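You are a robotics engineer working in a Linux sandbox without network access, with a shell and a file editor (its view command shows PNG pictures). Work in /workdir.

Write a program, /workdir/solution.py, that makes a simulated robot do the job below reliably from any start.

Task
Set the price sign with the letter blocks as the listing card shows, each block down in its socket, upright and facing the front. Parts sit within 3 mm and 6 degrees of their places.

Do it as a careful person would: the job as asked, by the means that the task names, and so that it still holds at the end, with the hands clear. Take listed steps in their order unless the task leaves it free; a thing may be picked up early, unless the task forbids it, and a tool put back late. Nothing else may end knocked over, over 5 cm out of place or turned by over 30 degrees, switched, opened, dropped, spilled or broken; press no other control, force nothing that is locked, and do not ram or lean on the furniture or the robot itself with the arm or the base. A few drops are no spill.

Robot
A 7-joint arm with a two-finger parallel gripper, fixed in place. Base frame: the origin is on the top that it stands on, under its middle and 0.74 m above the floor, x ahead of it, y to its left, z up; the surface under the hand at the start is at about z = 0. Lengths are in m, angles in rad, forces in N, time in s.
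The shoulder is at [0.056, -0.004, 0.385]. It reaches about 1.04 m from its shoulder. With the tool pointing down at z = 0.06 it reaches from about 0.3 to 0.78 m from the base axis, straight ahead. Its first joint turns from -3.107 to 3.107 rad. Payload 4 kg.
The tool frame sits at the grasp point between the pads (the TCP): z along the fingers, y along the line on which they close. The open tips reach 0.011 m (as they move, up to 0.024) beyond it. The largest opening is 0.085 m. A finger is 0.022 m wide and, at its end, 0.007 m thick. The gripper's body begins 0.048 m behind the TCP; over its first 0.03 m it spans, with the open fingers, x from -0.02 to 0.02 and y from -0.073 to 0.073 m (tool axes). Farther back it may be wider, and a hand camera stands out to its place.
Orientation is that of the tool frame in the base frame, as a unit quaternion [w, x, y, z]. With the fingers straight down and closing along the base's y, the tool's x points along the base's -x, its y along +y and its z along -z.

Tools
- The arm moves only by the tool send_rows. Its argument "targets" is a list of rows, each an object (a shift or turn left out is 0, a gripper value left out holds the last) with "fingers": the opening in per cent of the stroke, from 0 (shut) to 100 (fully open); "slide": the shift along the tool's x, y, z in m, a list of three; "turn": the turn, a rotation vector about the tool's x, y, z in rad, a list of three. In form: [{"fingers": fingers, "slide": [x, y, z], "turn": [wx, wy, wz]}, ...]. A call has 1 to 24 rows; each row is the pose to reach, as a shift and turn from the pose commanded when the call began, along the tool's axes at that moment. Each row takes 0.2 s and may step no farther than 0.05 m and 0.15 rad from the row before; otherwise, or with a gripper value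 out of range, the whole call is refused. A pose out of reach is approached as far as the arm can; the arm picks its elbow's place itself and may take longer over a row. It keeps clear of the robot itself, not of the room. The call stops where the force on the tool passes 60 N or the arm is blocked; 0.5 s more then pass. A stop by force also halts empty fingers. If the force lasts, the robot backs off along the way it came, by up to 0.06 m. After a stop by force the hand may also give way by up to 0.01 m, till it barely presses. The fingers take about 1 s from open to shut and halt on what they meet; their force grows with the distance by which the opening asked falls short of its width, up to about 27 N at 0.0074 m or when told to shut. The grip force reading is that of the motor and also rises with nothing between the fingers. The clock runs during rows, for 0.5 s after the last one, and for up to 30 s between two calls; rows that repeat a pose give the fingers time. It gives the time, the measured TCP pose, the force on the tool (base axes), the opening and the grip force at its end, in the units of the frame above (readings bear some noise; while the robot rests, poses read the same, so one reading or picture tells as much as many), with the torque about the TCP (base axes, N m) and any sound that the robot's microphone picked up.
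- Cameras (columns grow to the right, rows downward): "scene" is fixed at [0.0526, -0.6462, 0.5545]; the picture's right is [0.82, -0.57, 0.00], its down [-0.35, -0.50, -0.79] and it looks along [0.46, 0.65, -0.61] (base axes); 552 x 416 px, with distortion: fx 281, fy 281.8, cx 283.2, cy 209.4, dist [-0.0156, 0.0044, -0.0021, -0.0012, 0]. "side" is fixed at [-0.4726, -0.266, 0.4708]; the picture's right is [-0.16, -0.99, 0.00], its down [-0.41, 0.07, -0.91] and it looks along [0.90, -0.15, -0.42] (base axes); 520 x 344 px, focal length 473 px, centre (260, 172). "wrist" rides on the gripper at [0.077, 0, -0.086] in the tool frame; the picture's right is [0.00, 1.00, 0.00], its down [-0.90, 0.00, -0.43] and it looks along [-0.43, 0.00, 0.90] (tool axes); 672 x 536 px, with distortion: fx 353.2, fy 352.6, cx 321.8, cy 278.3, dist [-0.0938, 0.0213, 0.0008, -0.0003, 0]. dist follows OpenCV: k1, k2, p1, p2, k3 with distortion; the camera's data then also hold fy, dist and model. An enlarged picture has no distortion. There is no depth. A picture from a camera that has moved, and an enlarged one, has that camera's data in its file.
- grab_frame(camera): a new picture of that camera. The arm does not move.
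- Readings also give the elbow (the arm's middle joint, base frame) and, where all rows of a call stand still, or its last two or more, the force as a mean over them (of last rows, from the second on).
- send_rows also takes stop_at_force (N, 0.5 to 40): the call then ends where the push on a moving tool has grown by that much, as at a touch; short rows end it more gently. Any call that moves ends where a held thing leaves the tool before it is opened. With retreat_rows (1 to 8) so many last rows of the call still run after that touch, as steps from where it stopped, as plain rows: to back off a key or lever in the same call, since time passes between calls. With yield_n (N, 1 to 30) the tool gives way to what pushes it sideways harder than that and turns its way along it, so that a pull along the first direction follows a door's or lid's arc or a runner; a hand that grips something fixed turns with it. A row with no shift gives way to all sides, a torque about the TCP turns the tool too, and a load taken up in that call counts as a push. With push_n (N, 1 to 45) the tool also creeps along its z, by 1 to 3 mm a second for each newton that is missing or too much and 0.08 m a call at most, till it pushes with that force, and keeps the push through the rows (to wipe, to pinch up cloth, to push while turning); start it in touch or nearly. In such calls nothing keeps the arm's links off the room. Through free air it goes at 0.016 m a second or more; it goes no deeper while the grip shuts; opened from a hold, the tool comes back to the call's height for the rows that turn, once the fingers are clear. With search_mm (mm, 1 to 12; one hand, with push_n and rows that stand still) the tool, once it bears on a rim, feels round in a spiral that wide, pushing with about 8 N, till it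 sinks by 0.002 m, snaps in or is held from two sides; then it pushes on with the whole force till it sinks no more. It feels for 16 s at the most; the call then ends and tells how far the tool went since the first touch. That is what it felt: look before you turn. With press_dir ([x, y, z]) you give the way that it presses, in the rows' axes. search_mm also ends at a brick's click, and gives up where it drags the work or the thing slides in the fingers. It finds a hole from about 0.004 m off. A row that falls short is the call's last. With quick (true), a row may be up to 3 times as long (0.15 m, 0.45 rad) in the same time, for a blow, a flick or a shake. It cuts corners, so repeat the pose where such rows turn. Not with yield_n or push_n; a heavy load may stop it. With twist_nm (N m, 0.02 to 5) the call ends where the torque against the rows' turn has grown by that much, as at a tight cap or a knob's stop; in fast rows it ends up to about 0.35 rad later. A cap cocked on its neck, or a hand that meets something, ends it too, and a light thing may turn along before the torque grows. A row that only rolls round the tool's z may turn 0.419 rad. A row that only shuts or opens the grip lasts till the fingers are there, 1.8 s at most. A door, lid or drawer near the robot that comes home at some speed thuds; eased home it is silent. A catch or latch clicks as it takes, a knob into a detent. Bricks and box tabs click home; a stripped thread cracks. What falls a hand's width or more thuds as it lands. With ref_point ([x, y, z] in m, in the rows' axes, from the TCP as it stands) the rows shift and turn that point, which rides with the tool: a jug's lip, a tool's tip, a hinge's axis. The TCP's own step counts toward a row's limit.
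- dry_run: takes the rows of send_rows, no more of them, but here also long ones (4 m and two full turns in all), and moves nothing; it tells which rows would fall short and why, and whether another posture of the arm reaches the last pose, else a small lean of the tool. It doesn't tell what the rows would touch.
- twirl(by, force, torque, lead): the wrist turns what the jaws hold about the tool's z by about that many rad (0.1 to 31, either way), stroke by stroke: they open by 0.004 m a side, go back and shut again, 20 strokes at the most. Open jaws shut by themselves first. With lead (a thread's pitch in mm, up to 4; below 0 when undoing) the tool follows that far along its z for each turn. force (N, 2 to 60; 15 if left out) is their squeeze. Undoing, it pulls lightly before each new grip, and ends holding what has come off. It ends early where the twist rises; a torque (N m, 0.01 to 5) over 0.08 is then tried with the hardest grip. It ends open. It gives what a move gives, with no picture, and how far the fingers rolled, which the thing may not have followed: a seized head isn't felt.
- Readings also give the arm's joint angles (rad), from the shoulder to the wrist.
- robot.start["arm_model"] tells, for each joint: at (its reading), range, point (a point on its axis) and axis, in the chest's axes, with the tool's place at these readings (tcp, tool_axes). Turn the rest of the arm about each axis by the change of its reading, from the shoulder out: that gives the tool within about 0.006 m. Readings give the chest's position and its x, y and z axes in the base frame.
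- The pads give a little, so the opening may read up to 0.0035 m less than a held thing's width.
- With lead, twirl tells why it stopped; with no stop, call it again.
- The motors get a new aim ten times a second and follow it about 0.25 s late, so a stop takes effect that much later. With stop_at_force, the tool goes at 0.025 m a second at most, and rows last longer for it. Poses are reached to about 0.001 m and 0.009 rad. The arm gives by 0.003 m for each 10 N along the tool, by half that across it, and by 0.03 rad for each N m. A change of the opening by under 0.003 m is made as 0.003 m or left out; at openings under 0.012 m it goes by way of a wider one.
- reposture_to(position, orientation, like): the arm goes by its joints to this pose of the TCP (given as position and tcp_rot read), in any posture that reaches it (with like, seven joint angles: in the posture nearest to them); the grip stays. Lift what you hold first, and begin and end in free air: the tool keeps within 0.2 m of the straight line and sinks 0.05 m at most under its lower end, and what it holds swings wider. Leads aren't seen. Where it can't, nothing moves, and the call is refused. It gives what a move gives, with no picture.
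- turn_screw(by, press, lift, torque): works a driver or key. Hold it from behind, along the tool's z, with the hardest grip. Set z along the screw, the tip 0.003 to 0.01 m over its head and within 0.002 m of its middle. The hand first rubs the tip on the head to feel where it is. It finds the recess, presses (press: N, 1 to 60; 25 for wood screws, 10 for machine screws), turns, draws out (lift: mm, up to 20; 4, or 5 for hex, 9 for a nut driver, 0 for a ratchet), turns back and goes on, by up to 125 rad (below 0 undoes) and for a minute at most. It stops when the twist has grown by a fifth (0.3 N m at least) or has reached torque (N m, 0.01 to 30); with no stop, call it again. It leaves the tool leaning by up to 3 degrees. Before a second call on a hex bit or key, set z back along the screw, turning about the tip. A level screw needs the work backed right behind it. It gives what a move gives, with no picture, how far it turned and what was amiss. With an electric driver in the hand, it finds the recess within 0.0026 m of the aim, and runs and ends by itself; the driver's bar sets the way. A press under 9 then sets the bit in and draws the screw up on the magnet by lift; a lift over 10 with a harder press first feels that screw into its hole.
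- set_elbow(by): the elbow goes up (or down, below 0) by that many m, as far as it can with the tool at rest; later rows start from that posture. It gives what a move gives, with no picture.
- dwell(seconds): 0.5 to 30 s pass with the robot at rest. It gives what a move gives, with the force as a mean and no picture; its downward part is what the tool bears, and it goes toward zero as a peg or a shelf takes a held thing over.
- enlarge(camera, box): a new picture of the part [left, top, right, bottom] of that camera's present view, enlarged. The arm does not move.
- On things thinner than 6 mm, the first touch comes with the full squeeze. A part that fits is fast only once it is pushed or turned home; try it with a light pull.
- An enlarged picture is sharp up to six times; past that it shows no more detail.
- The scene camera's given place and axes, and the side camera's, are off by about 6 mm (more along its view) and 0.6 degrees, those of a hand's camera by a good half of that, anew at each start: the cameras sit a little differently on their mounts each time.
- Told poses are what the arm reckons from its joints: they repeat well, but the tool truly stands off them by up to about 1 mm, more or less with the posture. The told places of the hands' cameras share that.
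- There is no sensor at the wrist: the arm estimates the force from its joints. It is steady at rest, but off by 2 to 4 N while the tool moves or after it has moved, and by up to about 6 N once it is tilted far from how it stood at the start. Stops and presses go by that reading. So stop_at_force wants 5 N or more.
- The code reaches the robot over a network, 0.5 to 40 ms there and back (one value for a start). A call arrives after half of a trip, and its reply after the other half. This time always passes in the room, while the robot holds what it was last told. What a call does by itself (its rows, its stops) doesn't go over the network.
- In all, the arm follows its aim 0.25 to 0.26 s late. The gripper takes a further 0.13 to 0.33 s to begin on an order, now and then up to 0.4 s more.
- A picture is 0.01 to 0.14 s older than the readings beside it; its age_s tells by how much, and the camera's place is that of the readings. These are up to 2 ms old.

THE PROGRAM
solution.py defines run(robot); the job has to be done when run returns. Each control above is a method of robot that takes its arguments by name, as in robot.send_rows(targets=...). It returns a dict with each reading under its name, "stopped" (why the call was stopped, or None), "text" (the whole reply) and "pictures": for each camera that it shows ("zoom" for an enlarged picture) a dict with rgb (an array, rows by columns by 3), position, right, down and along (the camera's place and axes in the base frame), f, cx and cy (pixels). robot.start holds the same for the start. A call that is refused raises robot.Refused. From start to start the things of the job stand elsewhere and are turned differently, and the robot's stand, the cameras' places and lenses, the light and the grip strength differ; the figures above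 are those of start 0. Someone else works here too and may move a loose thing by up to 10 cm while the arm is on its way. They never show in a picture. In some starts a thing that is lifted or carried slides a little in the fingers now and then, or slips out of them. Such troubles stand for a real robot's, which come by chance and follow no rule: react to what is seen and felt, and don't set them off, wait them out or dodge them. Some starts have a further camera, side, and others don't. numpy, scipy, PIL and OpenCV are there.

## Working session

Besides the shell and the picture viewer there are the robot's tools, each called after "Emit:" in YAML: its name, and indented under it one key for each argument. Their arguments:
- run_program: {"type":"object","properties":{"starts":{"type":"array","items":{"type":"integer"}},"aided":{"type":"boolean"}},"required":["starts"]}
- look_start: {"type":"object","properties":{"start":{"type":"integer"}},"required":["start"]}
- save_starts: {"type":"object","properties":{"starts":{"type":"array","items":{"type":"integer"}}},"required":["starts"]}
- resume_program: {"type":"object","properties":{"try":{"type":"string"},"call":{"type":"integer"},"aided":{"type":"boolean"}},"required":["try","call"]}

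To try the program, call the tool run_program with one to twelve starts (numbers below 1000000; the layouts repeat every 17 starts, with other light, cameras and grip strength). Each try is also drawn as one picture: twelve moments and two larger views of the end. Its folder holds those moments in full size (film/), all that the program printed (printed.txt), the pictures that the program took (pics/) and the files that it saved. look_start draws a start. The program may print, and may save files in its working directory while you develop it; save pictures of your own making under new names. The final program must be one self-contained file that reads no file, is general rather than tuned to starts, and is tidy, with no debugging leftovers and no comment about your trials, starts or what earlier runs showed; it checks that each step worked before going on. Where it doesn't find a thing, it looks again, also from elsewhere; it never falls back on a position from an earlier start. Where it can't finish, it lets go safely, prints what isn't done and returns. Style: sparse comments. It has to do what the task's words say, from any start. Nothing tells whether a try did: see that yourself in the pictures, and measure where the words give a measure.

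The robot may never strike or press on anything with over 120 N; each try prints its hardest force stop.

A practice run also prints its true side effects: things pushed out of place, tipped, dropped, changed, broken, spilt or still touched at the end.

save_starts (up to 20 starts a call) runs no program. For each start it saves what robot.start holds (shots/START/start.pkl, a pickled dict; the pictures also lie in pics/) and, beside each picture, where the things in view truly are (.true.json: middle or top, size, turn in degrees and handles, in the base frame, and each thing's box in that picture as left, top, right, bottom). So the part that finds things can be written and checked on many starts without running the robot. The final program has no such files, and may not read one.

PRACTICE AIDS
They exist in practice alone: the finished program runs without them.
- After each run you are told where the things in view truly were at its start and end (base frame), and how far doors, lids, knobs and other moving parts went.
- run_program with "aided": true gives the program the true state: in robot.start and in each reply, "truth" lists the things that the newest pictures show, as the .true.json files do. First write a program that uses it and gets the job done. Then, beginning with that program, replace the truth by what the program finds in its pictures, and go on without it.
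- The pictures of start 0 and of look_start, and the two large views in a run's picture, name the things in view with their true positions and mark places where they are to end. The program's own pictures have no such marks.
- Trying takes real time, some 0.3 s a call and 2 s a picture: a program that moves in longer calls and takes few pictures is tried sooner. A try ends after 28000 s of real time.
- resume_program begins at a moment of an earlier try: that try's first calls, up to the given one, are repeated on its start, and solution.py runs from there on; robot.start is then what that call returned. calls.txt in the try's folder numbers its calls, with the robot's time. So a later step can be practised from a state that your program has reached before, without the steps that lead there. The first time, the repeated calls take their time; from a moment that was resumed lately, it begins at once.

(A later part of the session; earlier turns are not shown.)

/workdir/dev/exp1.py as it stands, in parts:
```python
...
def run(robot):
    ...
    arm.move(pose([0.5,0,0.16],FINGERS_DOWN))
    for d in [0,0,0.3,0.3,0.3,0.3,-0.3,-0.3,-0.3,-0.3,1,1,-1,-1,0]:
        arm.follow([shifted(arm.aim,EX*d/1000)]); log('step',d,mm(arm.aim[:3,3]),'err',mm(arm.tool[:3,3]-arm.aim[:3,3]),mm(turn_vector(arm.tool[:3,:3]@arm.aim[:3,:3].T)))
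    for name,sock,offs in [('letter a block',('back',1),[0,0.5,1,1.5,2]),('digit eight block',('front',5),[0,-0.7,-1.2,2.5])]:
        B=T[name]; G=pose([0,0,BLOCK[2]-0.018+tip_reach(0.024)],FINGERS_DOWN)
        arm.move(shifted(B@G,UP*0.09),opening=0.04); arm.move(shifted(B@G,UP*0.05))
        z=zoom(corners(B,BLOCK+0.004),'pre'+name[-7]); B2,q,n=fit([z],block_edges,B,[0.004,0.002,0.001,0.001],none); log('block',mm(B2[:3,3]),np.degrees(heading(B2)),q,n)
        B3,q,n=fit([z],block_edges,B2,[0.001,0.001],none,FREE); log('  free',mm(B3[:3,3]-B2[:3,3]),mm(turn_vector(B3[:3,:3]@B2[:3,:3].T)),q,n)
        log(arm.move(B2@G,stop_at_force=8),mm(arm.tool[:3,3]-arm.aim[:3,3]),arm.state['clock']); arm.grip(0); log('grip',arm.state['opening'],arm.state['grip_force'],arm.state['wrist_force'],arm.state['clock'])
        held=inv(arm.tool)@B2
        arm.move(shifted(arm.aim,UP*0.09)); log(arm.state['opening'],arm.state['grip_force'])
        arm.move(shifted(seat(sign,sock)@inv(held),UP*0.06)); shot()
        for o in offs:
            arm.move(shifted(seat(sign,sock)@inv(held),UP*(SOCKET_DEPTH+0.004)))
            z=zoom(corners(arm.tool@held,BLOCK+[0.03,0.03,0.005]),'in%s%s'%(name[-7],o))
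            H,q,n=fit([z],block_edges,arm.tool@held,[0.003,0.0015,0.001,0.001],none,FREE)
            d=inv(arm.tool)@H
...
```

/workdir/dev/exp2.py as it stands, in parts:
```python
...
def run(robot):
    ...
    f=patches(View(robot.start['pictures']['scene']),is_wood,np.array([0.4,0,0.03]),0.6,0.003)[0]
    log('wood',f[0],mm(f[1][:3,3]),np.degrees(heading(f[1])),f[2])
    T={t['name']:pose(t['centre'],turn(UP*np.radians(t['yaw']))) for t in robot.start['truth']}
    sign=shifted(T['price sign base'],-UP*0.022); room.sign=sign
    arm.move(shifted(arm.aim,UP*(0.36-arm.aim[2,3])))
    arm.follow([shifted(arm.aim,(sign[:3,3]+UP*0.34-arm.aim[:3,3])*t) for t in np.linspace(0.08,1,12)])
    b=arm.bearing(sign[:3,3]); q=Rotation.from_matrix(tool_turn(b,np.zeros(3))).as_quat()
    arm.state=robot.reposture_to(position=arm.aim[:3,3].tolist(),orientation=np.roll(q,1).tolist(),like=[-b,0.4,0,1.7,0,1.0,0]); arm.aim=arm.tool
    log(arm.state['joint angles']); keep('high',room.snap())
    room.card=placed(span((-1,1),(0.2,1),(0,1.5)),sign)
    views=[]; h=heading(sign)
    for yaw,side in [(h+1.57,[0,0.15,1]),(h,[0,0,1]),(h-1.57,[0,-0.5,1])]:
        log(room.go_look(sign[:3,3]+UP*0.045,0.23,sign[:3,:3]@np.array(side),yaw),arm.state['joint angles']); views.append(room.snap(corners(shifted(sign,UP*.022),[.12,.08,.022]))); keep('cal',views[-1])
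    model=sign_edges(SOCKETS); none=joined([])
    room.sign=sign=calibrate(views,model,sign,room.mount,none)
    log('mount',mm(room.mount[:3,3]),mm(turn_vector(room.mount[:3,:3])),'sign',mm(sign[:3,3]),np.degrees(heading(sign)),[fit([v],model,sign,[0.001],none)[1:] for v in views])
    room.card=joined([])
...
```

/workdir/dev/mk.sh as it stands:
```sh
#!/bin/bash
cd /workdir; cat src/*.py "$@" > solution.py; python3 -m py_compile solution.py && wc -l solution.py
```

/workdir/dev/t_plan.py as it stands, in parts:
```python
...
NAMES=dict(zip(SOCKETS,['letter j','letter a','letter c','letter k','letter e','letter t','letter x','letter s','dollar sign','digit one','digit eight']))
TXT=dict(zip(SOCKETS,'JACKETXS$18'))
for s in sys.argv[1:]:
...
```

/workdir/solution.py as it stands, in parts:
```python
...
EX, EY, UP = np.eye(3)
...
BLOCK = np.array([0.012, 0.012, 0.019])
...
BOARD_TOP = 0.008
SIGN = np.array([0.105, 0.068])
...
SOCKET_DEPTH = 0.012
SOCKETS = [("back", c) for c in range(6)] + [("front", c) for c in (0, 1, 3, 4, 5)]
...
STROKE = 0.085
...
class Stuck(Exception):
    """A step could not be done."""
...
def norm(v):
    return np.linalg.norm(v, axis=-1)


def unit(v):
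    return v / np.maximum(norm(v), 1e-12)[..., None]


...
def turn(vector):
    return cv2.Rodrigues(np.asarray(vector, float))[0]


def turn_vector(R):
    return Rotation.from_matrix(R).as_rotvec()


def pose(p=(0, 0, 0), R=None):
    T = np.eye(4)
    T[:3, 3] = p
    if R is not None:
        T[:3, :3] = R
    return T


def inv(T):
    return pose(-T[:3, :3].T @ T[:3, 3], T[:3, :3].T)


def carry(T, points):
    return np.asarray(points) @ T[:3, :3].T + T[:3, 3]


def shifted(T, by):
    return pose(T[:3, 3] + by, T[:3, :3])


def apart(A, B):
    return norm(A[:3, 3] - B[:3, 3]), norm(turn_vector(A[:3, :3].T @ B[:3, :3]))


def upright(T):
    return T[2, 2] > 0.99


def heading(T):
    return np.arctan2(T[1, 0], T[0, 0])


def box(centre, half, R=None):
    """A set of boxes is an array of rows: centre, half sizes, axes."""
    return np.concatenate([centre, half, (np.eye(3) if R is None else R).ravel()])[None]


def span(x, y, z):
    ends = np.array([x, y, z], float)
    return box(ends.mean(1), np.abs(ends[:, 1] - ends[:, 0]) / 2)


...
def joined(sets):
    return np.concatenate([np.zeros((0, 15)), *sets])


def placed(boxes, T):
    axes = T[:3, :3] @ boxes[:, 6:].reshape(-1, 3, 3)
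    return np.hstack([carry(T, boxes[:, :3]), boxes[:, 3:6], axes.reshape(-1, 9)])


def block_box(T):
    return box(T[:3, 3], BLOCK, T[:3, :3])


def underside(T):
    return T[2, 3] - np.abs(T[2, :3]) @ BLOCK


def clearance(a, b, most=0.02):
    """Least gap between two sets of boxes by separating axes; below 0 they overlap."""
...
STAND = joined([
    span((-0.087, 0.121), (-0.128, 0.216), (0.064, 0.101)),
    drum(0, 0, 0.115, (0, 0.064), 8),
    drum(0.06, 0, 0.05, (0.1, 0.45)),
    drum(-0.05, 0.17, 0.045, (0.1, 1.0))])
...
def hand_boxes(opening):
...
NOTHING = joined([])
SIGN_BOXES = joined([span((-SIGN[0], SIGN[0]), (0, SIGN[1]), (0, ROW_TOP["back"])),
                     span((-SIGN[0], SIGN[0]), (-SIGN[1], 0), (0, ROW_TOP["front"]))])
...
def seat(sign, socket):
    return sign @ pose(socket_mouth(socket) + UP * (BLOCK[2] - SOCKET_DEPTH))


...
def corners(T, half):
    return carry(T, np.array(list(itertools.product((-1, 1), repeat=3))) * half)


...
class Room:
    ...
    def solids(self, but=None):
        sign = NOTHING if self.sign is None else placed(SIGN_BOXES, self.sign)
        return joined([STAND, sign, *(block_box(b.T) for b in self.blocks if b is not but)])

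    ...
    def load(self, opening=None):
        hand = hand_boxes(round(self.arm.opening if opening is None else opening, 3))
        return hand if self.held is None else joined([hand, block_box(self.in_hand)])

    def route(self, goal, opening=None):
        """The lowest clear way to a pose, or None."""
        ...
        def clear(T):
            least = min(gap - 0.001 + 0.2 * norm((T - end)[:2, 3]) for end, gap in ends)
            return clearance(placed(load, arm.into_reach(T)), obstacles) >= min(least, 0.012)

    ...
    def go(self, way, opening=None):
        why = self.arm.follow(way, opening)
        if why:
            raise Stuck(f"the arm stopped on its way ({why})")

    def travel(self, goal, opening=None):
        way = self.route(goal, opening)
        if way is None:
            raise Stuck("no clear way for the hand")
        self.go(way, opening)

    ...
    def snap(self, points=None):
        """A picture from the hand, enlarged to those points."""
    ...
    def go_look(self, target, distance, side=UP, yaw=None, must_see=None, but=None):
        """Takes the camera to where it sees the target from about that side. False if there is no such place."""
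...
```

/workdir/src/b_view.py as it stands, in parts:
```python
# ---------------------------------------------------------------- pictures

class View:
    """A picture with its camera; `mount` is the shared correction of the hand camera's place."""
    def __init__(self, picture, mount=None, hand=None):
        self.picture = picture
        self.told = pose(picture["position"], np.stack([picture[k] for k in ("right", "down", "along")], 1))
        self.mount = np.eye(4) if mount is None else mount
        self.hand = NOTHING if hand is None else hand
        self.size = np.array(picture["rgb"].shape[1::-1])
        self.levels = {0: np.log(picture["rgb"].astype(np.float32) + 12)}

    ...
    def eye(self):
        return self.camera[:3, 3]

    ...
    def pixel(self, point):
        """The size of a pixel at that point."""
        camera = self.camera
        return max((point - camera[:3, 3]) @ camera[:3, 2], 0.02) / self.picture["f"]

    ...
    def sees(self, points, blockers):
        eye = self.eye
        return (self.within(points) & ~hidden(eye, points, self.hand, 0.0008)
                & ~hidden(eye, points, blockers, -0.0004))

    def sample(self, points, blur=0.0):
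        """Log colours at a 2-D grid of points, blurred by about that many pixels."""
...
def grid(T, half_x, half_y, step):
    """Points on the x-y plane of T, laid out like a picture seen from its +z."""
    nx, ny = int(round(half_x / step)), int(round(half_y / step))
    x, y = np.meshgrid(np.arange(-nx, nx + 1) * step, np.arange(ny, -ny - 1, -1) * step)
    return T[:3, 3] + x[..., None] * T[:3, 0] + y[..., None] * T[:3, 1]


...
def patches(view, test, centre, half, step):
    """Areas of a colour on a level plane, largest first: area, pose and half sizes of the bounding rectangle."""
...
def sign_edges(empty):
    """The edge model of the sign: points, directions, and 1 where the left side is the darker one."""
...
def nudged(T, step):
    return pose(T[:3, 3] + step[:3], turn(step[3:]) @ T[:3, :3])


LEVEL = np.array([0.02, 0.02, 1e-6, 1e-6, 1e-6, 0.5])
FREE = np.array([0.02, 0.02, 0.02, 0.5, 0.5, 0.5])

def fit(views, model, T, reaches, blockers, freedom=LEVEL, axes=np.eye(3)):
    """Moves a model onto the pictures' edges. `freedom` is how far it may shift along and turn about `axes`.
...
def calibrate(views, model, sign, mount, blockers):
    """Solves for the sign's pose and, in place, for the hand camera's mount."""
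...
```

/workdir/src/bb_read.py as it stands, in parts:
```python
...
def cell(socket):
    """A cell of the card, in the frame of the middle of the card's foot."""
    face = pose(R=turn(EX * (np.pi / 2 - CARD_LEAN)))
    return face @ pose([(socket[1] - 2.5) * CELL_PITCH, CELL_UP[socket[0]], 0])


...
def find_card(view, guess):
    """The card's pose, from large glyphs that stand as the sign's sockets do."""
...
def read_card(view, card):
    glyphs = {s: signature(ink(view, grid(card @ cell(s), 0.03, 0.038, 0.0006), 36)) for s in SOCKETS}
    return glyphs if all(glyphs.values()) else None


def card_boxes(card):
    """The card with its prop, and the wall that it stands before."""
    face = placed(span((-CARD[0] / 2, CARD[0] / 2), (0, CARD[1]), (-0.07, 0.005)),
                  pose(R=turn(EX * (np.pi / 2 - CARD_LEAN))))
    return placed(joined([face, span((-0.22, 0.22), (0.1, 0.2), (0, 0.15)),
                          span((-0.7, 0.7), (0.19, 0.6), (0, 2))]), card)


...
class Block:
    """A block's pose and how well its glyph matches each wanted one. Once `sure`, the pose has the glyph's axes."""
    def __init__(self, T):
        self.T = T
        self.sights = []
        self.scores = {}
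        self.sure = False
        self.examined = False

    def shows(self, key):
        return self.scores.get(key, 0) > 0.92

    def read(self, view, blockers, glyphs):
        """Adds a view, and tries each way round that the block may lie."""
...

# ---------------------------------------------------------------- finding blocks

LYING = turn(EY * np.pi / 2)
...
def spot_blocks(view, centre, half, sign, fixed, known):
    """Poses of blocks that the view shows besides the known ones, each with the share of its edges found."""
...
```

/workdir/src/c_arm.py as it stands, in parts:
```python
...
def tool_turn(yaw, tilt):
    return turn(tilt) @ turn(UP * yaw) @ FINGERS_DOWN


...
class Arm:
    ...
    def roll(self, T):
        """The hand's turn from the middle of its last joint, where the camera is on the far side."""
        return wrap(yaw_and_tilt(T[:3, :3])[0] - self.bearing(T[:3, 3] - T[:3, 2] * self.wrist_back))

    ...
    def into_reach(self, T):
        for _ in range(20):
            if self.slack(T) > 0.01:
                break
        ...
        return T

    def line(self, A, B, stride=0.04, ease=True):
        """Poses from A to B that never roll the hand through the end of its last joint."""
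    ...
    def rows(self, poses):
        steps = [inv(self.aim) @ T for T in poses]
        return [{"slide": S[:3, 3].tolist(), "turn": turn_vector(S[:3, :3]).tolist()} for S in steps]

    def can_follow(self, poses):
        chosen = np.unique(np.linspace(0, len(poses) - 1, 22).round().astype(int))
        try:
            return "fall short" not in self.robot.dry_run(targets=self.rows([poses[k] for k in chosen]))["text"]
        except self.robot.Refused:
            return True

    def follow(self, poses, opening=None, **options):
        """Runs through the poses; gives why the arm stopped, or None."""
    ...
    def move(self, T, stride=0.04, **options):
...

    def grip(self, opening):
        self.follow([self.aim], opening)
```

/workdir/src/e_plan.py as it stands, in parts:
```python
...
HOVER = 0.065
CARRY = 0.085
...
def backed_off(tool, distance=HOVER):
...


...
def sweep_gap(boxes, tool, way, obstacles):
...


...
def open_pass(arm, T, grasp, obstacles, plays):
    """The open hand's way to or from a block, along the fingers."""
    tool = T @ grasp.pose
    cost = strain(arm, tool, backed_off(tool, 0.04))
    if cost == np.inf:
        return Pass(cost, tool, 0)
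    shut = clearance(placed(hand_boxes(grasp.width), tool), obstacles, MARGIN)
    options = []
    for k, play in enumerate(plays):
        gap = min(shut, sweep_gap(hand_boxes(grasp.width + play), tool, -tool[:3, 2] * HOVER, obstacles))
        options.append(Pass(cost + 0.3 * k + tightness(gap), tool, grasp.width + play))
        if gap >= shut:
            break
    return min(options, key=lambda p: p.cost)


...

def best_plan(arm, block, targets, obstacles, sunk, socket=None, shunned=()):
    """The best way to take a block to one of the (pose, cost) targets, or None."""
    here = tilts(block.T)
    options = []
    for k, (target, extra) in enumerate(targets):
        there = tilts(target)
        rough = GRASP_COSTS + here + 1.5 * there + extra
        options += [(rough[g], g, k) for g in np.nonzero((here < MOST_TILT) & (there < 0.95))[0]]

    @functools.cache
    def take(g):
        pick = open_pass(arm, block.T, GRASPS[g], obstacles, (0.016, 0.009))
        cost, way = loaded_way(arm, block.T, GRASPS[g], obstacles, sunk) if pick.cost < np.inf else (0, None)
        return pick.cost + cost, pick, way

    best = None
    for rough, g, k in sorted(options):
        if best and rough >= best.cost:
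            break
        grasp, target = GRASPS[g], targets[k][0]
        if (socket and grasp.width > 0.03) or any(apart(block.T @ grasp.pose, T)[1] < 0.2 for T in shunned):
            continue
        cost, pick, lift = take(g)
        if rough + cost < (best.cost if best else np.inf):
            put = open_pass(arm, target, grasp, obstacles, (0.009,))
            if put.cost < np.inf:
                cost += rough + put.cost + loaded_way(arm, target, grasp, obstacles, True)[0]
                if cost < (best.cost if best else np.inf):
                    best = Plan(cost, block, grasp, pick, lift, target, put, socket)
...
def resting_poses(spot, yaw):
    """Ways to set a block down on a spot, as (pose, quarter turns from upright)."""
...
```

```bash
cd /workdir; cat > dev/ed.py <<'EOF'
def sub(f,a,b,n=1):
    f='/workdir/src/'+f; s=open(f).read(); assert s.count(a)==n,(f,a,s.count(a)); open(f,'w').write(s.replace(a,b))
def between(f,a,b,new):
    f='/workdir/src/'+f; s=open(f).read(); i=s.index(a); j=s.index(b,i+1) if b else len(s); open(f,'w').write(s[:i]+new+s[j:])
EOF
PYTHONPATH=dev python3 - <<'EOF'
from ed import *
sub('c_arm.py','''        steps = [inv(self.aim) @ T for T in poses]
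        return [{"slide": S[:3, 3].tolist(), "turn": turn_vector(S[:3, :3]).tolist()} for S in steps]

    def can_follow(self, poses):
        chosen = np.unique(np.linspace(0, len(poses) - 1, 22).round().astype(int))
        try:
            return "fall short" not in self.robot.dry_run(targets=self.rows([poses[k] for k in chosen]))["text"]
''','''        rows, last = [], np.zeros(3)
        for T in poses:
            step = inv(self.aim) @ T
            short = turn_vector(step[:3, :3])
            last = min((short, short - 2 * np.pi * unit(short)), key=lambda v: norm(v - last))
            rows.append({"slide": step[:3, 3].tolist(), "turn": last.tolist()})
        return rows

    def can_follow(self, *ways):
        poses = [way[k] for way in ways for k in np.unique(np.linspace(len(way) - 1, 0, 24 // len(ways)).astype(int))]
        try:
            return "fall short" not in self.robot.dry_run(targets=self.rows(poses))["text"]
''')
sub('c_arm.py','''    def grip(self, opening):
        self.follow([self.aim], opening)
''','''    def grip(self, opening):
        self.follow([self.aim], opening)

    def unwind(self):
        """Turns the camera outward and brings the joints to the middle of their ranges."""
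        bearing = self.bearing(self.aim[:3, 3])
        x, y, z, w = Rotation.from_matrix(tool_turn(bearing, np.zeros(3))).as_quat()
        self.state = self.robot.reposture_to(position=self.aim[:3, 3].tolist(), orientation=[w, x, y, z],
                                             like=[-bearing, 0.4, 0, 1.7, 0, 1.0, 0])
        self.aim = self.tool
''')
sub('e_plan.py','backed_off(tool, 0.04))','backed_off(tool))')
sub('e_plan.py','(there < 0.95))','(there < (0.65 if socket else 0.95)))')
sub('e_plan.py','sunk, socket=None, shunned=()):','sunk, socket=None):')
sub('e_plan.py','for T in shunned)','for T in block.shunned)')
sub('bb_read.py','''        self.examined = False
''','''        self.examined = False
        self.shunned = []
''')
sub('bb_read.py','''# ---------------------------------------------------------------- finding blocks
''','''# ---------------------------------------------------------------- finding things

def wooden_places(view, centre):
    return [T for area, T, half in patches(view, is_wood, np.array([*centre[:2], 0.03]), 0.6, 0.003)
            if 0.012 < area < 0.05 and half[0] < 0.15]


def spot_sign(view, centre, model, riders):
    """The sign's pose, or None; `riders` are the boxes of the blocks on it, in its own frame."""
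    best, most = None, 0.6
    for place, flip, x, y in itertools.product(wooden_places(view, centre), (0, np.pi), *[(0, -0.008, 0.008)] * 2):
        T = place @ pose([x, y, 0], turn(UP * flip))
        T, share, count = fit([view], model, T, (0.008, 0.005, 0.003, 0.002, 0.002), placed(riders, T), LEVEL_ANY_HEIGHT)
        if share > most and count > 80:
            best, most = shifted(T, -UP * T[2, 3]), share
    return best


def roughness(view, spot, half):
    """The strongest edges on the table round a spot; infinite if it is out of sight."""
    points = grid(pose(spot), half, half, 0.002)
    if not view.sees(points[::5, ::5].reshape(-1, 3), NOTHING).all():
        return np.inf
    colours = view.sample(points, 0.002 / view.pixel(spot))
    return np.percentile(np.abs(colours - cv2.GaussianBlur(colours, (0, 0), 2)).max(2), 99)

''')
sub('b_view.py','FREE = np.array(','LEVEL_ANY_HEIGHT = np.array([0.02, 0.02, 0.01, 1e-6, 1e-6, 0.5])\nFREE = np.array(')
EOF
cat > src/f_watch.py <<'EOF'
# ---------------------------------------------------------------- keeping track of things

class Watch(Room):
    """Finds the sign, the card and the blocks, and follows them when they move."""

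    def __init__(self, robot):
        super().__init__(robot)
        self.glyphs = {}
        self.last_seen = {}

    def toward(self, x, y):
        """A side to look from, in the sign's axes."""
        return self.sign[:3, :3] @ np.array([x, y, 1.0])

    def on_sign(self, block):
        return (np.abs(carry(inv(self.sign), block.T[:3, 3])[:2]) < SIGN).all()

    def sunk_in(self, socket):
        T = seat(self.sign, socket)
        return [b for b in self.blocks if norm(b.T[:3, 3] - T[:3, 3]) < 0.008]

    def is_set(self, socket):
        errors = [apart(b.T, seat(self.sign, socket)) for b in self.sunk_in(socket) if b.sure and b.shows(socket)]
        return any(distance < 0.003 and angle < 0.1 for distance, angle in errors)

    def block_for(self, socket):
        used = [b for s in SOCKETS if self.is_set(s) for b in self.sunk_in(s)]
        return max((b for b in self.blocks if b.shows(socket) and b not in used),
                   key=lambda b: b.scores[socket], default=None)

    def sign_model(self):
        return sign_edges([s for s in SOCKETS if not self.sunk_in(s)])

    def move_sign(self, T):
        for block in filter(self.on_sign, self.blocks):
            block.T = T @ inv(self.sign) @ block.T
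        self.sign = T

    def rough_sign(self):
        """Where the sign may be: by the fixed cameras, else by the hand's camera turned to either side."""
        arm = self.arm
        ahead = arm.aim[:3, 3]
        yield from wooden_places(View(self.robot.start["pictures"]["scene"]), ahead)
        for camera in self.robot.start["pictures"]:
            yield from wooden_places(View(self.robot.grab_frame(camera=camera)["pictures"][camera]), ahead)
        for swing in (0, -0.6, 0.6):
            bearing = arm.bearing(ahead) + swing
            self.travel(pose(arm.shoulder * [1, 1, 0] + turn(UP * bearing) @ [0.3, 0, 0.42], arm.aim[:3, :3]))
            yield from wooden_places(self.snap(), arm.aim[:3, 3])

    def find_sign(self):
        """Finds the sign and, on its sockets, how the hand's camera truly sits."""
        arm, model = self.arm, sign_edges(SOCKETS)
        self.go(arm.line(arm.aim, shifted(arm.aim, UP * (0.37 - arm.aim[2, 3]))), STROKE)
        for place in self.rough_sign():
            over = arm.into_reach(pose(place[:3, 3] + UP * 0.35, arm.aim[:3, :3]))
            self.go(arm.line(arm.aim, over))
            arm.unwind()
            for _ in range(3):
                self.mount[:] = np.eye(4)
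                self.sign = spot_sign(self.snap(), place[:3, 3], model, NOTHING)
                if self.sign is None:
                    break
                self.card = placed(span((-1, 1), (0.18, 1), (0, 2)), self.sign)
                views = [self.snap(corners(shifted(self.sign, UP * 0.022), [0.12, 0.08, 0.022]))
                         for yaw, back in ((np.pi / 2, 0.15), (0, 0), (-np.pi / 2, -0.5))
                         if self.go_look(self.sign[:3, 3] + UP * 0.045, 0.23, self.toward(0, back),
                                         heading(self.sign) + yaw)]
                if len(views) > 1:
                    self.sign = calibrate(views, model, self.sign, self.mount, NOTHING)
                    if all(fit([view], model, self.sign, [0.001], NOTHING)[1] > 0.75 for view in views):
                        return
                self.go_look(self.sign[:3, 3], 0.42)
        raise Stuck("the sign was not found")

    def find_sign_again(self):
        riders = placed(joined(block_box(b.T) for b in filter(self.on_sign, self.blocks)), inv(self.sign))
        self.go(self.arm.line(self.arm.aim, self.arm.into_reach(shifted(self.arm.aim, UP * 0.06))))
        for distance, x, y in ((0.36, 0, 0), (0.42, 0, -0.4), (0.42, 0.3, 0), (0.42, -0.3, 0)):
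            if self.go_look(self.sign[:3, 3] + UP * 0.045, distance, self.toward(x, y)):
                found = spot_sign(self.snap(), self.sign[:3, 3], self.sign_model(), riders)
                if found is not None:
                    return self.move_sign(found)
        raise Stuck("the sign was not found again")

    def sign_stayed(self, view):
        """Refines the sign's pose where the view shows enough of it; False if it isn't there."""
        blockers = joined([STAND, *(block_box(b.T) for b in self.blocks)])
        T, share, count = fit([view], self.sign_model(), self.sign, (0.003, 0.0015, 0.001, 0.001), blockers,
                              LEVEL * [0.15, 0.15, 1, 1, 1, 0.04])
        if count >= 40 and share > 0.6:
            self.move_sign(T)
        return count < 40 or share > 0.6

    def read_listing(self):
        for x, distance in ((0, 0.45), (0, 0.55), (-0.15, 0.5), (0.15, 0.5)):
            if self.go_look(carry(self.sign, [x, 0.26, 0.11]), distance, self.toward(0, -1.25),
                            heading(self.sign) - np.pi / 2):
                card = find_card(self.snap(), self.sign @ pose(EY * 0.2))
                if card is not None:
                    cells = np.concatenate([corners(card @ cell(s), [0.04, 0.05, 0]) for s in SOCKETS])
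                    self.glyphs = read_card(self.snap(cells), card)
                    if self.glyphs:
                        self.card = card_boxes(card)
                        return
        raise Stuck("the listing card could not be read")

    def survey(self):
        """Finds the boards from high up and looks over each of them."""
        self.go_look(self.sign[:3, 3] + UP * 0.045, 0.45, self.toward(0, -0.2), heading(self.sign) - np.pi / 2)
        found = patches(self.snap(), is_green, self.sign[:3, 3] + UP * BOARD_TOP, 0.6, 0.003)
        self.boards = joined(box(T[:3, 3], [*(half + 0.003), BOARD_TOP], T[:3, :3]) for area, T, half in found if area > 0.008)
        for board in self.boards:
            self.look_over(board[:3], self.toward(0, -0.5))

    def look_over(self, place, side=UP):
        target = np.array([*place[:2], 0.048])
        if self.go_look(target, 0.26, side):
            self.observe(target, 0.12)

    def observe(self, centre, half):
        """Brings what is known round a place up to date with a new picture."""
        view = self.snap(corners(pose([*centre[:2], 0.04]), [half, half, 0.04]))
        if not self.sign_stayed(view):
            self.find_sign_again()
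            raise Stuck("the sign has been moved")

        def near():
            return [b for b in self.blocks if norm((b.T[:3, 3] - centre)[:2]) < 1.42 * half]

        for block in near():
            T, share, count = fit([view], block_edges, block.T, (0.003, 0.002, 0.001), self.solids(block))
            if count >= 20 and share < 0.55:
                self.blocks.remove(block)
            elif count >= 20:
                block.T = T
        fixed = joined([STAND, placed(SIGN_BOXES, self.sign)])
        known = joined(block_box(b.T) for b in self.blocks)
        self.blocks += [Block(T) for T, _ in spot_blocks(view, centre, half, self.sign, fixed, known)]
        for block in near():
            if not block.sure:
                block.read(view, self.solids(block), self.glyphs)
            self.last_seen.update({s: block.T[:3, 3] for s in SOCKETS if block.shows(s)})
        return view

    def examine(self, block):
        """Looks at a block from its corners until its glyph and its way round are clear."""
        block.examined = True
        level = max(block.T[:3, :3].T, key=lambda axis: norm(axis[:2]))
        sides = [turn(UP * (k + 0.5) * np.pi / 2) @ level + UP * 1.1 for k in range(4)]
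        sides.sort(key=lambda side: -side @ self.toward(0, -1))
        for side in (sides[k] for k in (0, 3, 1, 2)):
            if block.sure or block not in self.blocks or 0 < max(block.scores.values(), default=0) < 0.8:
                return
            if self.go_look(block.T[:3, 3], 0.22, side, but=block):
                self.observe(block.T[:3, 3], 0.06)

    def search(self, socket):
        """Looks ever farther from where a block was last seen, then again from the side."""
        start = self.last_seen.get(socket, self.sign[:3, 3])
        tiles = [carry(self.sign, [x, y, 0]) for x in np.arange(-3, 4) * 0.16 for y in (-0.2, -0.04, 0.12)]
        tiles.sort(key=lambda p: norm((p - start)[:2]))
        looks = [(start, UP)] + [(p, UP) for p in tiles[:4]] + [(start, self.toward(0, -0.7))]
        looks += [(p, UP) for p in tiles[4:]] + [(p, self.toward(0.3, -0.7)) for p in tiles]
        for place, side in looks:
            self.look_over(place, side)
            for block in sorted(self.blocks, key=lambda b: norm(b.T[:3, 3] - start)):
                if self.block_for(socket):
                    return True
                if not block.examined and not block.sure and block.scores.get(socket, 1) > 0.8:
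                    self.examine(block)
        return self.block_for(socket) is not None

    def free_spot(self):
        """A bare place on the table before the sign."""
        spots = [carry(self.sign, [x, y, 0]) for y in (-0.14, -0.17) for x in (0, -0.04, 0.04, -0.08, 0.08)]
        things = joined([self.card, self.boards, self.solids()])
        spots = [p for p in spots if clearance(box(p, [0.02, 0.02, 0.1]), things, 0.04) > 0.03]
        for x in (0, 0.4, -0.4):
            if spots and self.go_look(np.mean(spots, 0) + UP * 0.02, 0.3, self.toward(x, 0)):
                view = self.snap()
                rough = [roughness(view, p, 0.045) + 0.001 * k for k, p in enumerate(spots)]
                if min(rough) < 0.08:
                    return spots[np.argmin(rough)]
        raise Stuck("no free place to set a block down")


EOF
cat > src/g_job.py <<'EOF'
# ---------------------------------------------------------------- the job

TRIES = 10


class Job(Watch):
    def __init__(self, robot):
        super().__init__(robot)
        self.tries = Counter()
        self.width = 0.0

    def holds(self):
        return self.held is not None and abs(self.arm.opening - self.width) < 0.005

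    def feel_down(self, tool, stride=0.005, force=8):
        """Moves slowly to a pose; True if something stopped the hand."""
        stopped = self.arm.move(tool, stride, stop_at_force=force) is not None
        if self.held is not None and not self.holds():
            raise Stuck("the block slipped out")
        return stopped

    def pick(self, plan):
        arm, block, grasp = self.arm, plan.block, plan.grasp
        self.travel(backed_off(plan.pick.tool), plan.pick.opening)
        self.observe(block.T[:3, 3], 0.06)
        tool = block.T @ grasp.pose
        distance, angle = apart(tool, plan.pick.tool)
        if block not in self.blocks or distance > 0.006 or angle > 0.15:
            raise Stuck("the block is no longer where it was")
        if sweep_gap(self.load(plan.pick.opening), tool, -tool[:3, 2] * HOVER, self.obstacles(block)) < 0:
            raise Stuck("something is in the fingers' way")
        self.go(arm.line(arm.aim, backed_off(tool, 0.03), 0.02))
        if self.feel_down(tool) and apart(arm.tool, tool)[0] > 0.003:
            block.shunned.append(tool)
            raise Stuck("the fingers met something")
        view = self.snap(corners(block.T, BLOCK + 0.012))
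        T, share, _ = fit([view], block_edges, block.T, (0.003, 0.002, 0.001), self.solids(block))
        if share < 0.5 or apart(T, block.T)[0] > 0.005:
            raise Stuck("the block is not between the fingers")
        # Closing centres the block and squares it to the pads.
        in_hand = inv(grasp.pose)
        in_hand[[0, 2], 3] = (inv(arm.tool) @ T)[[0, 2], 3]
        arm.grip(0)
        self.held, self.in_hand, self.width = block, in_hand, grasp.width
        self.blocks.remove(block)
        if not self.holds():
            block.shunned.append(tool)
            raise Stuck("the fingers missed the block")
        self.go(arm.line(arm.aim, shifted(arm.aim, plan.lift), 0.015))

    def measure_hold(self, view):
        """Finds how the block now sits between the pads."""
        tool, bare = self.arm.tool, View(view.picture, self.mount)
        T, axes = tool @ self.in_hand, tool[:3, :3]
        square, loose = (np.array([0.004, 0.002, 0.004, 1e-6, pitch, 0.01]) for pitch in (1e-6, 0.2))
        reaches = (0.003, 0.002, 0.001, 0.001)
        fits = [fit([bare], block_edges, T, reaches, NOTHING, loose, axes)]
        if fits[0][1] < 0.85:
            fits += [fit([bare], block_edges, nudged(T, np.concatenate([axes @ [x, 0, z], axes[:, 1] * pitch])),
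                         reaches, NOTHING, loose, axes)
                     for x, z, pitch in itertools.product((0, -0.004, 0.004), (0, 0.004, 0.008, -0.004), (0, -0.2, 0.2))]
        found, share, _ = max(fits, key=lambda f: f[1] - 10 * apart(f[0], T)[0])
        if share < 0.55:
            return
        # Shade on the rounded edges feigns a slight pitch.
        if apart(found, T)[1] < 0.07:
            found = fit([bare], block_edges, pose(found[:3, 3], T[:3, :3]), reaches[1:], NOTHING, square, axes)[0]
        self.in_hand = inv(tool) @ found

    def tool_for(self, target, above=0.0):
        return shifted(target, UP * above) @ inv(self.in_hand)

    def take_aim(self, socket):
        """Measures the held block and the sign in one picture; False if the sign has been moved."""
        target = seat(self.sign, socket)
        view = self.snap(np.concatenate([corners(self.arm.tool @ self.in_hand, BLOCK + 0.012),
                                         corners(shifted(target, -UP * 0.007), [0.06, 0.06, 0])]))
        self.measure_hold(view)
        view.hand = placed(self.load(), self.arm.tool)
        return self.sign_stayed(view)

    def fits_at(self, target, opening):
        tool, obstacles = self.tool_for(target), self.obstacles()
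        hand = joined([hand_boxes(self.width), hand_boxes(opening)])
        return (self.arm.reaches(tool) and sweep_gap(hand_boxes(self.width), tool, UP * 0.05, obstacles) > 0.0005
                and sweep_gap(hand, tool, -tool[:3, 2] * HOVER, obstacles) > 0.0005)

    def height_over(self, target):
        return (self.arm.tool @ self.in_hand)[2, 3] - target[2, 3]

    def insert(self, socket, opening):
        arm, ring = self.arm, 3
        for _ in range(5):
            target = seat(self.sign, socket)
            high = self.tool_for(target, CARRY - underside(target))
            if apart(arm.aim, high)[0] > 0.08:
                self.travel(high)
            else:
                self.go(arm.line(arm.aim, high, 0.02))
            if not self.take_aim(socket):
                self.find_sign_again()
                continue
            if not self.fits_at(seat(self.sign, socket), opening):
                break
            target = seat(self.sign, socket)
            self.go(arm.line(arm.aim, self.tool_for(target, CARRY - underside(target) - 0.005), 0.01))
            if self.feel_down(self.tool_for(target, SOCKET_DEPTH + 0.008)) or not self.take_aim(socket):
                continue
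            target = seat(self.sign, socket)
            self.feel_down(self.tool_for(target, SOCKET_DEPTH + 0.004), 0.002)
            self.feel_down(self.tool_for(target, -0.003), 0.003, 6)
            if 0.003 < self.height_over(target) < SOCKET_DEPTH + 0.005:
                arm.follow([arm.aim] * 3, push_n=10, search_mm=ring, press_dir=(-arm.aim[2, :3]).tolist())
                ring = 5
            if not self.holds():
                raise Stuck("the block slipped out")
            if self.height_over(target) < 0.005:
                return self.release(target, opening)
            self.go(arm.line(arm.aim, shifted(arm.aim, UP * 0.015), 0.005))
        raise Stuck("the block did not go into its socket")

    def set_down(self, target, opening):
        self.travel(self.tool_for(target, CARRY - underside(target)))
        self.measure_hold(self.snap(corners(self.arm.tool @ self.in_hand, BLOCK + 0.012)))
        if not self.fits_at(target, opening):
            raise Stuck("the block has shifted in the fingers")
        if not self.feel_down(self.tool_for(target, 0.008)):
            self.feel_down(self.tool_for(target, -0.004), 0.003, 6)
        if self.height_over(target) > 0.006:
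            self.go(self.arm.line(self.arm.aim, shifted(self.arm.aim, UP * 0.04), 0.01))
            raise Stuck("something lies where the block was to go")
        self.release(target, opening)

    def release(self, target, opening):
        block, self.held = self.held, None
        block.T, block.sights, block.shunned = target, [], []
        self.arm.grip(opening)
        self.blocks.append(block)
        self.go(self.arm.line(self.arm.aim, self.arm.into_reach(backed_off(self.arm.aim)), 0.015))
        self.observe(target[:3, 3], 0.05)

    def withdraw(self):
        """Takes the hand up and away from whatever it is near."""
        arm = self.arm
        rise = 0.12 - arm.aim[2, 3]
        if rise > 0.01:
            ways = [UP * rise, -arm.aim[:3, 2] * rise / max(-arm.aim[2, 2], 0.5)]
            if self.held is None:
                ways.reverse()
            way = max(ways, key=lambda w: round(sweep_gap(self.load(), shifted(arm.aim, w / 4), w * 0.75, self.obstacles()), 3))
            arm.follow([arm.into_reach(T) for T in arm.line(arm.aim, shifted(arm.aim, way), 0.015)])

    def put_aside(self):
        """Sets the held block on the bare table in whichever way the grip allows."""
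        opening = self.width + 0.009
        options = [(rank + 1 + self.tool_for(T)[2, 2] + 0.1 * abs(self.arm.roll(self.tool_for(T))), T)
                   for T, rank in resting_poses(self.free_spot(), heading(self.sign)) if self.fits_at(T, opening)]
        if not options:
            raise Stuck("the block can't be set down")
        self.set_down(min(options, key=lambda o: o[0])[1], opening)

    def recover(self):
        """Frees the hand after a step went wrong."""
        for _ in range(3):
            try:
                if self.held is not None and not self.holds():
                    place, lost, self.held = self.arm.tool[:3, 3], self.held, None
                    self.last_seen.update({s: place for s in SOCKETS if lost.shows(s)})
                    self.arm.grip(max(self.arm.opening + 0.008, 0.03))
                self.withdraw()
                if self.held is not None:
                    self.put_aside()
                return
            except (Stuck, self.robot.Refused):
                pass
        if self.held is not None:
            self.held = None
            self.feel_down(shifted(self.arm.aim, -UP * self.arm.aim[2, 3]), force=6)
            self.arm.grip(self.width + 0.012)
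            self.withdraw()

    def reachable(self, plan):
        arm, pick, put = self.arm, plan.pick.tool, plan.put.tool
        poses = [backed_off(pick), pick, shifted(pick, plan.lift), shifted(put, UP * (CARRY - underside(plan.target))), put]
        way = self.route(poses[0], plan.pick.opening)
        return way and arm.can_follow(way, *([arm.into_reach(T) for T in arm.line(A, B)] for A, B in itertools.pairwise(poses)))

    def plan_for(self, block, targets, socket=None, more=NOTHING):
        sunk = any(block in self.sunk_in(s) for s in SOCKETS)
        return best_plan(self.arm, block, targets, joined([self.obstacles(block), more]), sunk, socket)

    def direct_plan(self, socket, block, more=NOTHING):
        target = seat(self.sign, socket)
        others = joined(block_box(b.T) for b in self.blocks if b is not block)
        if upright(block.T) and sweep_gap(block_box(target), np.eye(4), UP * 0.05, others) > 0.001:
            return self.plan_for(block, [(target, 0)], socket, more)
        return None

    def urgency(self, socket, sockets):
        """How much harder a block gets once its neighbours are in; fallen blocks come first."""
        block = self.block_for(socket)
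        if not upright(block.T) or self.on_sign(block):
            return 10
        neighbours = joined(block_box(seat(self.sign, s)) for s in sockets if s != socket)
        now, later = (self.direct_plan(socket, block, more) for more in (NOTHING, neighbours))
        if now is None:
            return -1
        return min(later.cost if later else 9, 5) - now.cost + 0.1 * (socket[0] == "front")

    def handle(self, socket):
        """One move for a block: into its socket if a grasp allows, else to the table for a new grasp."""
        block = self.block_for(socket)
        if not block.sure:
            return self.examine(block)
        targets = None
        for _ in range(6):
            plan = self.direct_plan(socket, block)
            if plan is None:
                targets = targets or [(T, 3 * rank) for T, rank in resting_poses(self.free_spot(), heading(self.sign))]
                plan = self.plan_for(block, targets)
            if plan is None:
                break
            if self.reachable(plan):
                self.pick(plan)
                if plan.socket:
                    return self.insert(socket, plan.put.opening)
                return self.set_down(plan.target, plan.put.opening)
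            block.shunned.append(plan.pick.tool)
        block.shunned = []
        self.look_over(block.T[:3, 3], turn(UP * 2.4 * self.tries[socket]) @ [0.5, 0, 1])
        raise Stuck("no grasp for the block")

    def inspect(self):
        """Reads the sign from the front, as a customer would."""
        if self.go_look(self.sign[:3, 3] + UP * 0.05, 0.26, self.toward(0, -0.7), heading(self.sign) - np.pi / 2):
            view = self.observe(self.sign[:3, 3], 0.11)
            for block in filter(self.on_sign, self.blocks):
                fresh = Block(block.T)
                fresh.read(view, self.solids(block), self.glyphs)
                if fresh.sure:
                    block.T, block.scores, block.sure = fresh.T, fresh.scores, True

    def open_sockets(self):
        return [s for s in SOCKETS if not self.is_set(s) and self.tries[s] < TRIES]

    def step(self):
        sockets = self.open_sockets()
        for socket in sockets:
            if self.block_for(socket) is None:
                self.tries[socket] += 1
                if not self.search(socket):
                    self.tries[socket] += TRIES // 2
                return
        socket = max(sockets, key=lambda s: self.urgency(s, sockets))
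        self.tries[socket] += 1
        self.handle(socket)

    def work(self):
        self.find_sign()
        self.read_listing()
        surveyed = False
        for _ in range(TRIES * len(SOCKETS)):
            try:
                if not surveyed:
                    self.survey()
                    surveyed = True
                if self.open_sockets():
                    self.step()
                else:
                    self.inspect()
                    if not self.open_sockets():
                        return
            except (Stuck, self.robot.Refused) as trouble:
                print(f"Looking again: {trouble}.")
                self.recover()


def run(robot):
    job = Job(robot)
    try:
        job.work()
    except (Stuck, robot.Refused) as trouble:
        print(f"Stopped: {trouble}.")
    job.recover()
    missing = [s for s in SOCKETS if job.sign is None or not job.is_set(s)]
    if missing:
        print("Not done: " + "; ".join(map(socket_name, missing)) + ".")
    else:
        print("The sign is set as the card shows.")
EOF
cat > dev/tail.py <<'EOF'


# ---- development harness
import pickle, time, traceback
LOG = open('log.txt', 'w')
TXT = dict(zip(SOCKETS, 'JACKETXS$18'))
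CLK = [0.0, 0, None]
def log(*a): print('%6.1f #%d' % (CLK[0], CLK[1]), *a, file=LOG, flush=True)
def mm(v): return np.round(np.asarray(v) * 1000, 1).tolist()
def bname(b): return ''.join(TXT[s] for s in SOCKETS if b.shows(s)) or '?'
class Spy:
    def __init__(s, r): s.r = r; s.Refused = r.Refused; s.start = r.start
    def __getattr__(s, k):
        def f(**kw):
            try: r = getattr(s.r, k)(**kw)
            except s.r.Refused as e: log('REFUSED', k, str(e)[:200]); raise
            CLK[1] += 1; CLK[0] = r.get('clock', CLK[0])
            if r.get('truth') and r.get('pictures'): CLK[2] = r['truth']
            if k == 'dry_run':
                if 'fall short' in r['text']: log('DRY', r['text'][:260].replace('\n', ' '))
                return r
            if r.get('stopped'): log('STOP', r['stopped'][:170], 'F', r.get('wrist_force'), mm(r['position']))
            for l in r['text'].split('\n'):
                if 'hardest' in l or 'sound' in l or 'heard' in l: log('TEXT', l[:150])
            q = r.get('joint angles')
            if q and (abs(q[2]) > 1.2 or abs(q[6]) > 2.9 or abs(q[4]) > 2): log('JOINTS', q)
            return r
        return f
def traced(cls, name, before=None, after=None):
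    f = getattr(cls, name)
    def g(self, *a, **k):
        if before: log(name, before(self, *a, **k))
        try: r = f(self, *a, **k)
        except Stuck as e:
            if name in ('step', 'inspect', 'survey', 'put_aside'): log('STUCK', name, e)
            raise
        if after: log(name, '->', after(self, r, *a, **k))
        return r
    setattr(cls, name, g)
def true_near(p):
    if not CLK[2]: return None
    return min((t for t in CLK[2] if t['name'].endswith('block')), key=lambda t: norm(p - t['centre']), default=None)
def keep(job, name, view, **kw):
    pickle.dump(dict(pic=view.picture, mount=job.mount.copy(), hand=view.hand, tool=job.arm.tool, sign=job.sign, truth=CLK[2], glyphs=job.glyphs,
                     blocks=[b.T for b in job.blocks], **kw), open(f'{CLK[1]:03d}_{name}.pkl', 'wb'))
_obs = Watch.observe
def observe(self, centre, half):
    old = list(self.blocks); oldT = [b.T for b in old]
    v = _obs(self, centre, half)
    gone = [b for b in old if b not in self.blocks]; new = [b for b in self.blocks if b not in old]
    if gone or new:
        log('observe', mm(centre), 'gone', [(bname(b), mm(b.T[:3, 3])) for b in gone], 'new',
            ' '.join('%s%s%s(%.0f,%.0f,%.0f)%.2f' % (bname(b), '' if b.sure else '~', '' if abs(b.T[2, 2]) > .9 else '_', *b.T[:3, 3] * 1e3, max(b.scores.values(), default=0)) for b in new))
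    if gone or new or half > 0.1: keep(self, 'obs', v, centre=centre, half=half, before=oldT)
    return v
Watch.observe = observe
_mh = Job.measure_hold
def measure_hold(self, view):
    old = self.in_hand; _mh(self, view); d = self.in_hand[:3, 3] - old[:3, 3]
    rot = turn_vector(self.in_hand[:3, :3] @ old[:3, :3].T); T = self.arm.tool @ self.in_hand; t = true_near(T[:3, 3])
    log('  hold d', mm(d), 'rot', mm(rot), 'SAME' if self.in_hand is old else '', '' if t is None else ('err', mm((T[:3, 3] - t['centre']) @ self.arm.tool[:3, :3]), t['tilt']))
    if self.in_hand is old or norm(d) > 0.002 or norm(rot) > 0.05: keep(self, 'hold', view, held=old, found=self.in_hand)
Job.measure_hold = measure_hold
_ss = Watch.sign_stayed
def sign_stayed(self, view):
    old = self.sign; r = _ss(self, view)
    if not r or apart(old, self.sign)[0] > 0.0012: log('  sign', r, mm(self.sign[:3, 3] - old[:3, 3]), mm(heading(self.sign) - heading(old)))
    if not r: keep(self, 'sign', view)
    return r
Watch.sign_stayed = sign_stayed
traced(Job, 'step'); traced(Job, 'survey'); traced(Job, 'inspect', lambda s: ''); traced(Job, 'put_aside', lambda s: '')
traced(Watch, 'find_sign', None, lambda s, r: (mm(s.sign[:3, 3]), round(np.degrees(heading(s.sign)), 1), mm(s.mount[:3, 3])))
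traced(Watch, 'find_sign_again', lambda s: '', lambda s, r: (mm(s.sign[:3, 3]), round(np.degrees(heading(s.sign)), 1)))
traced(Watch, 'search', lambda s, k: TXT[k], lambda s, r, k: r)
traced(Watch, 'examine', lambda s, b: (bname(b), mm(b.T[:3, 3])), lambda s, r, b: (bname(b), b.sure))
traced(Watch, 'free_spot', None, lambda s, r: mm(r))
traced(Job, 'pick', lambda s, p: '%s %s c%.2f tilt %.0f>%.0f roll %.0f>%.0f w%.0f' % (bname(p.block), 'direct' if p.socket else 'STAGE', p.cost, np.degrees(np.arccos(-p.pick.tool[2, 2])), np.degrees(np.arccos(-p.put.tool[2, 2])), np.degrees(s.arm.roll(p.pick.tool)), np.degrees(s.arm.roll(p.put.tool)), p.grasp.width * 1e3))
traced(Job, 'release', lambda s, T, o: 'off %s' % mm(((s.arm.tool @ s.in_hand)[:3, 3] - T[:3, 3]) @ s.sign[:3, :3]))
_run = run
def run(robot):
    t = time.time()
    try: _run(Spy(robot))
    except Exception: log(traceback.format_exc()); raise
    finally: log('END real %.0f' % (time.time() - t))
EOF
dev/mk.sh dev/tail.py; python3 -m pyflakes solution.py 2>/dev/null | head
```

```text
1607 solution.py
```

Emit:
run_program:
  starts: [1]
  aided: true

```text
start 1: the program ran to its end; ended at 838 s after 554 calls; force stops 0; side effects: none; picture: runs/008_start1/film.png
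truly, at the start (base frame, m): price sign base middle [0.484, -0.001, 0.022], turned 12.0 degrees; letter j block middle [0.235, 0.011, 0.027], turned -2.0 degrees; letter a block middle [0.653, 0.023, 0.027], turned -2.0 degrees; letter c block middle [0.715, 0.085, 0.027], turned -90.0 degrees; letter k block middle [0.303, 0.066, 0.027], turned -5.0 degrees; letter e block middle [0.167, -0.044, 0.027], turned -96.0 degrees; letter t block middle [0.715, -0.039, 0.027], turned 0.0 degrees; letter x block middle [0.777, 0.023, 0.027], turned -1.0 degrees; letter s block middle [0.18, 0.079, 0.027], turned -8.0 degrees; dollar sign block middle [0.29, -0.057, 0.027], turned -97.0 degrees; digit one block middle [0.777, 0.085, 0.027], turned -91.0 degrees; digit eight block middle [0.653, -0.039, 0.027], turned -2.0 degrees; letter d block middle [0.653, 0.085, 0.027], turned 88.0 degrees; digit three block middle [0.715, 0.023, 0.027], turned 92.0 degrees; second block board middle [0.715, 0.023, 0.004], turned 0.0 degrees; letter l block middle [0.777, -0.039, 0.027], turned -4.0 degrees
truly, at the end (base frame, m): price sign base middle [0.48, -0.004, 0.022], turned 11.0 degrees; letter j block middle [0.401, 0.015, 0.051], turned 11.0 degrees; letter a block middle [0.43, 0.021, 0.051], turned 11.0 degrees; letter c block middle [0.459, 0.026, 0.051], turned 11.0 degrees; letter k block middle [0.489, 0.032, 0.051], turned 11.0 degrees; letter e block middle [0.518, 0.038, 0.051], turned 11.0 degrees; letter t block middle [0.547, 0.043, 0.051], turned 11.0 degrees; letter x block middle [0.413, -0.052, 0.029], turned 11.0 degrees; letter s block middle [0.443, -0.046, 0.029], turned 10.0 degrees; dollar sign block middle [0.501, -0.035, 0.029], turned 11.0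 degrees; digit one block middle [0.531, -0.029, 0.029], turned 11.0 degrees; digit eight block middle [0.56, -0.023, 0.029], turned 11.0 degrees; letter r block middle [0.297, 0.004, 0.027], turned -98.0 degrees; letter d block middle [0.653, 0.085, 0.027], turned 88.0 degrees; digit three block middle [0.715, 0.023, 0.027], turned 92.0 degrees; second block board middle [0.715, 0.023, 0.004], turned 0.0 degrees
Looking again: the arm stopped on its way (fell short).
Looking again: something is in the fingers' way.
Looking again: something is in the fingers' way.
Looking again: the sign has been moved.
Looking again: the arm stopped on its way (fell short).
Looking again: the arm stopped on its way (stopped in row 7: the held thing left the tool; the commanded pose is now the measured one).
Looking again: something is in the fingers' way.
Looking again: the sign has been moved.
Looking again: the block is no longer where it was.
The sign is set as the card shows.
```

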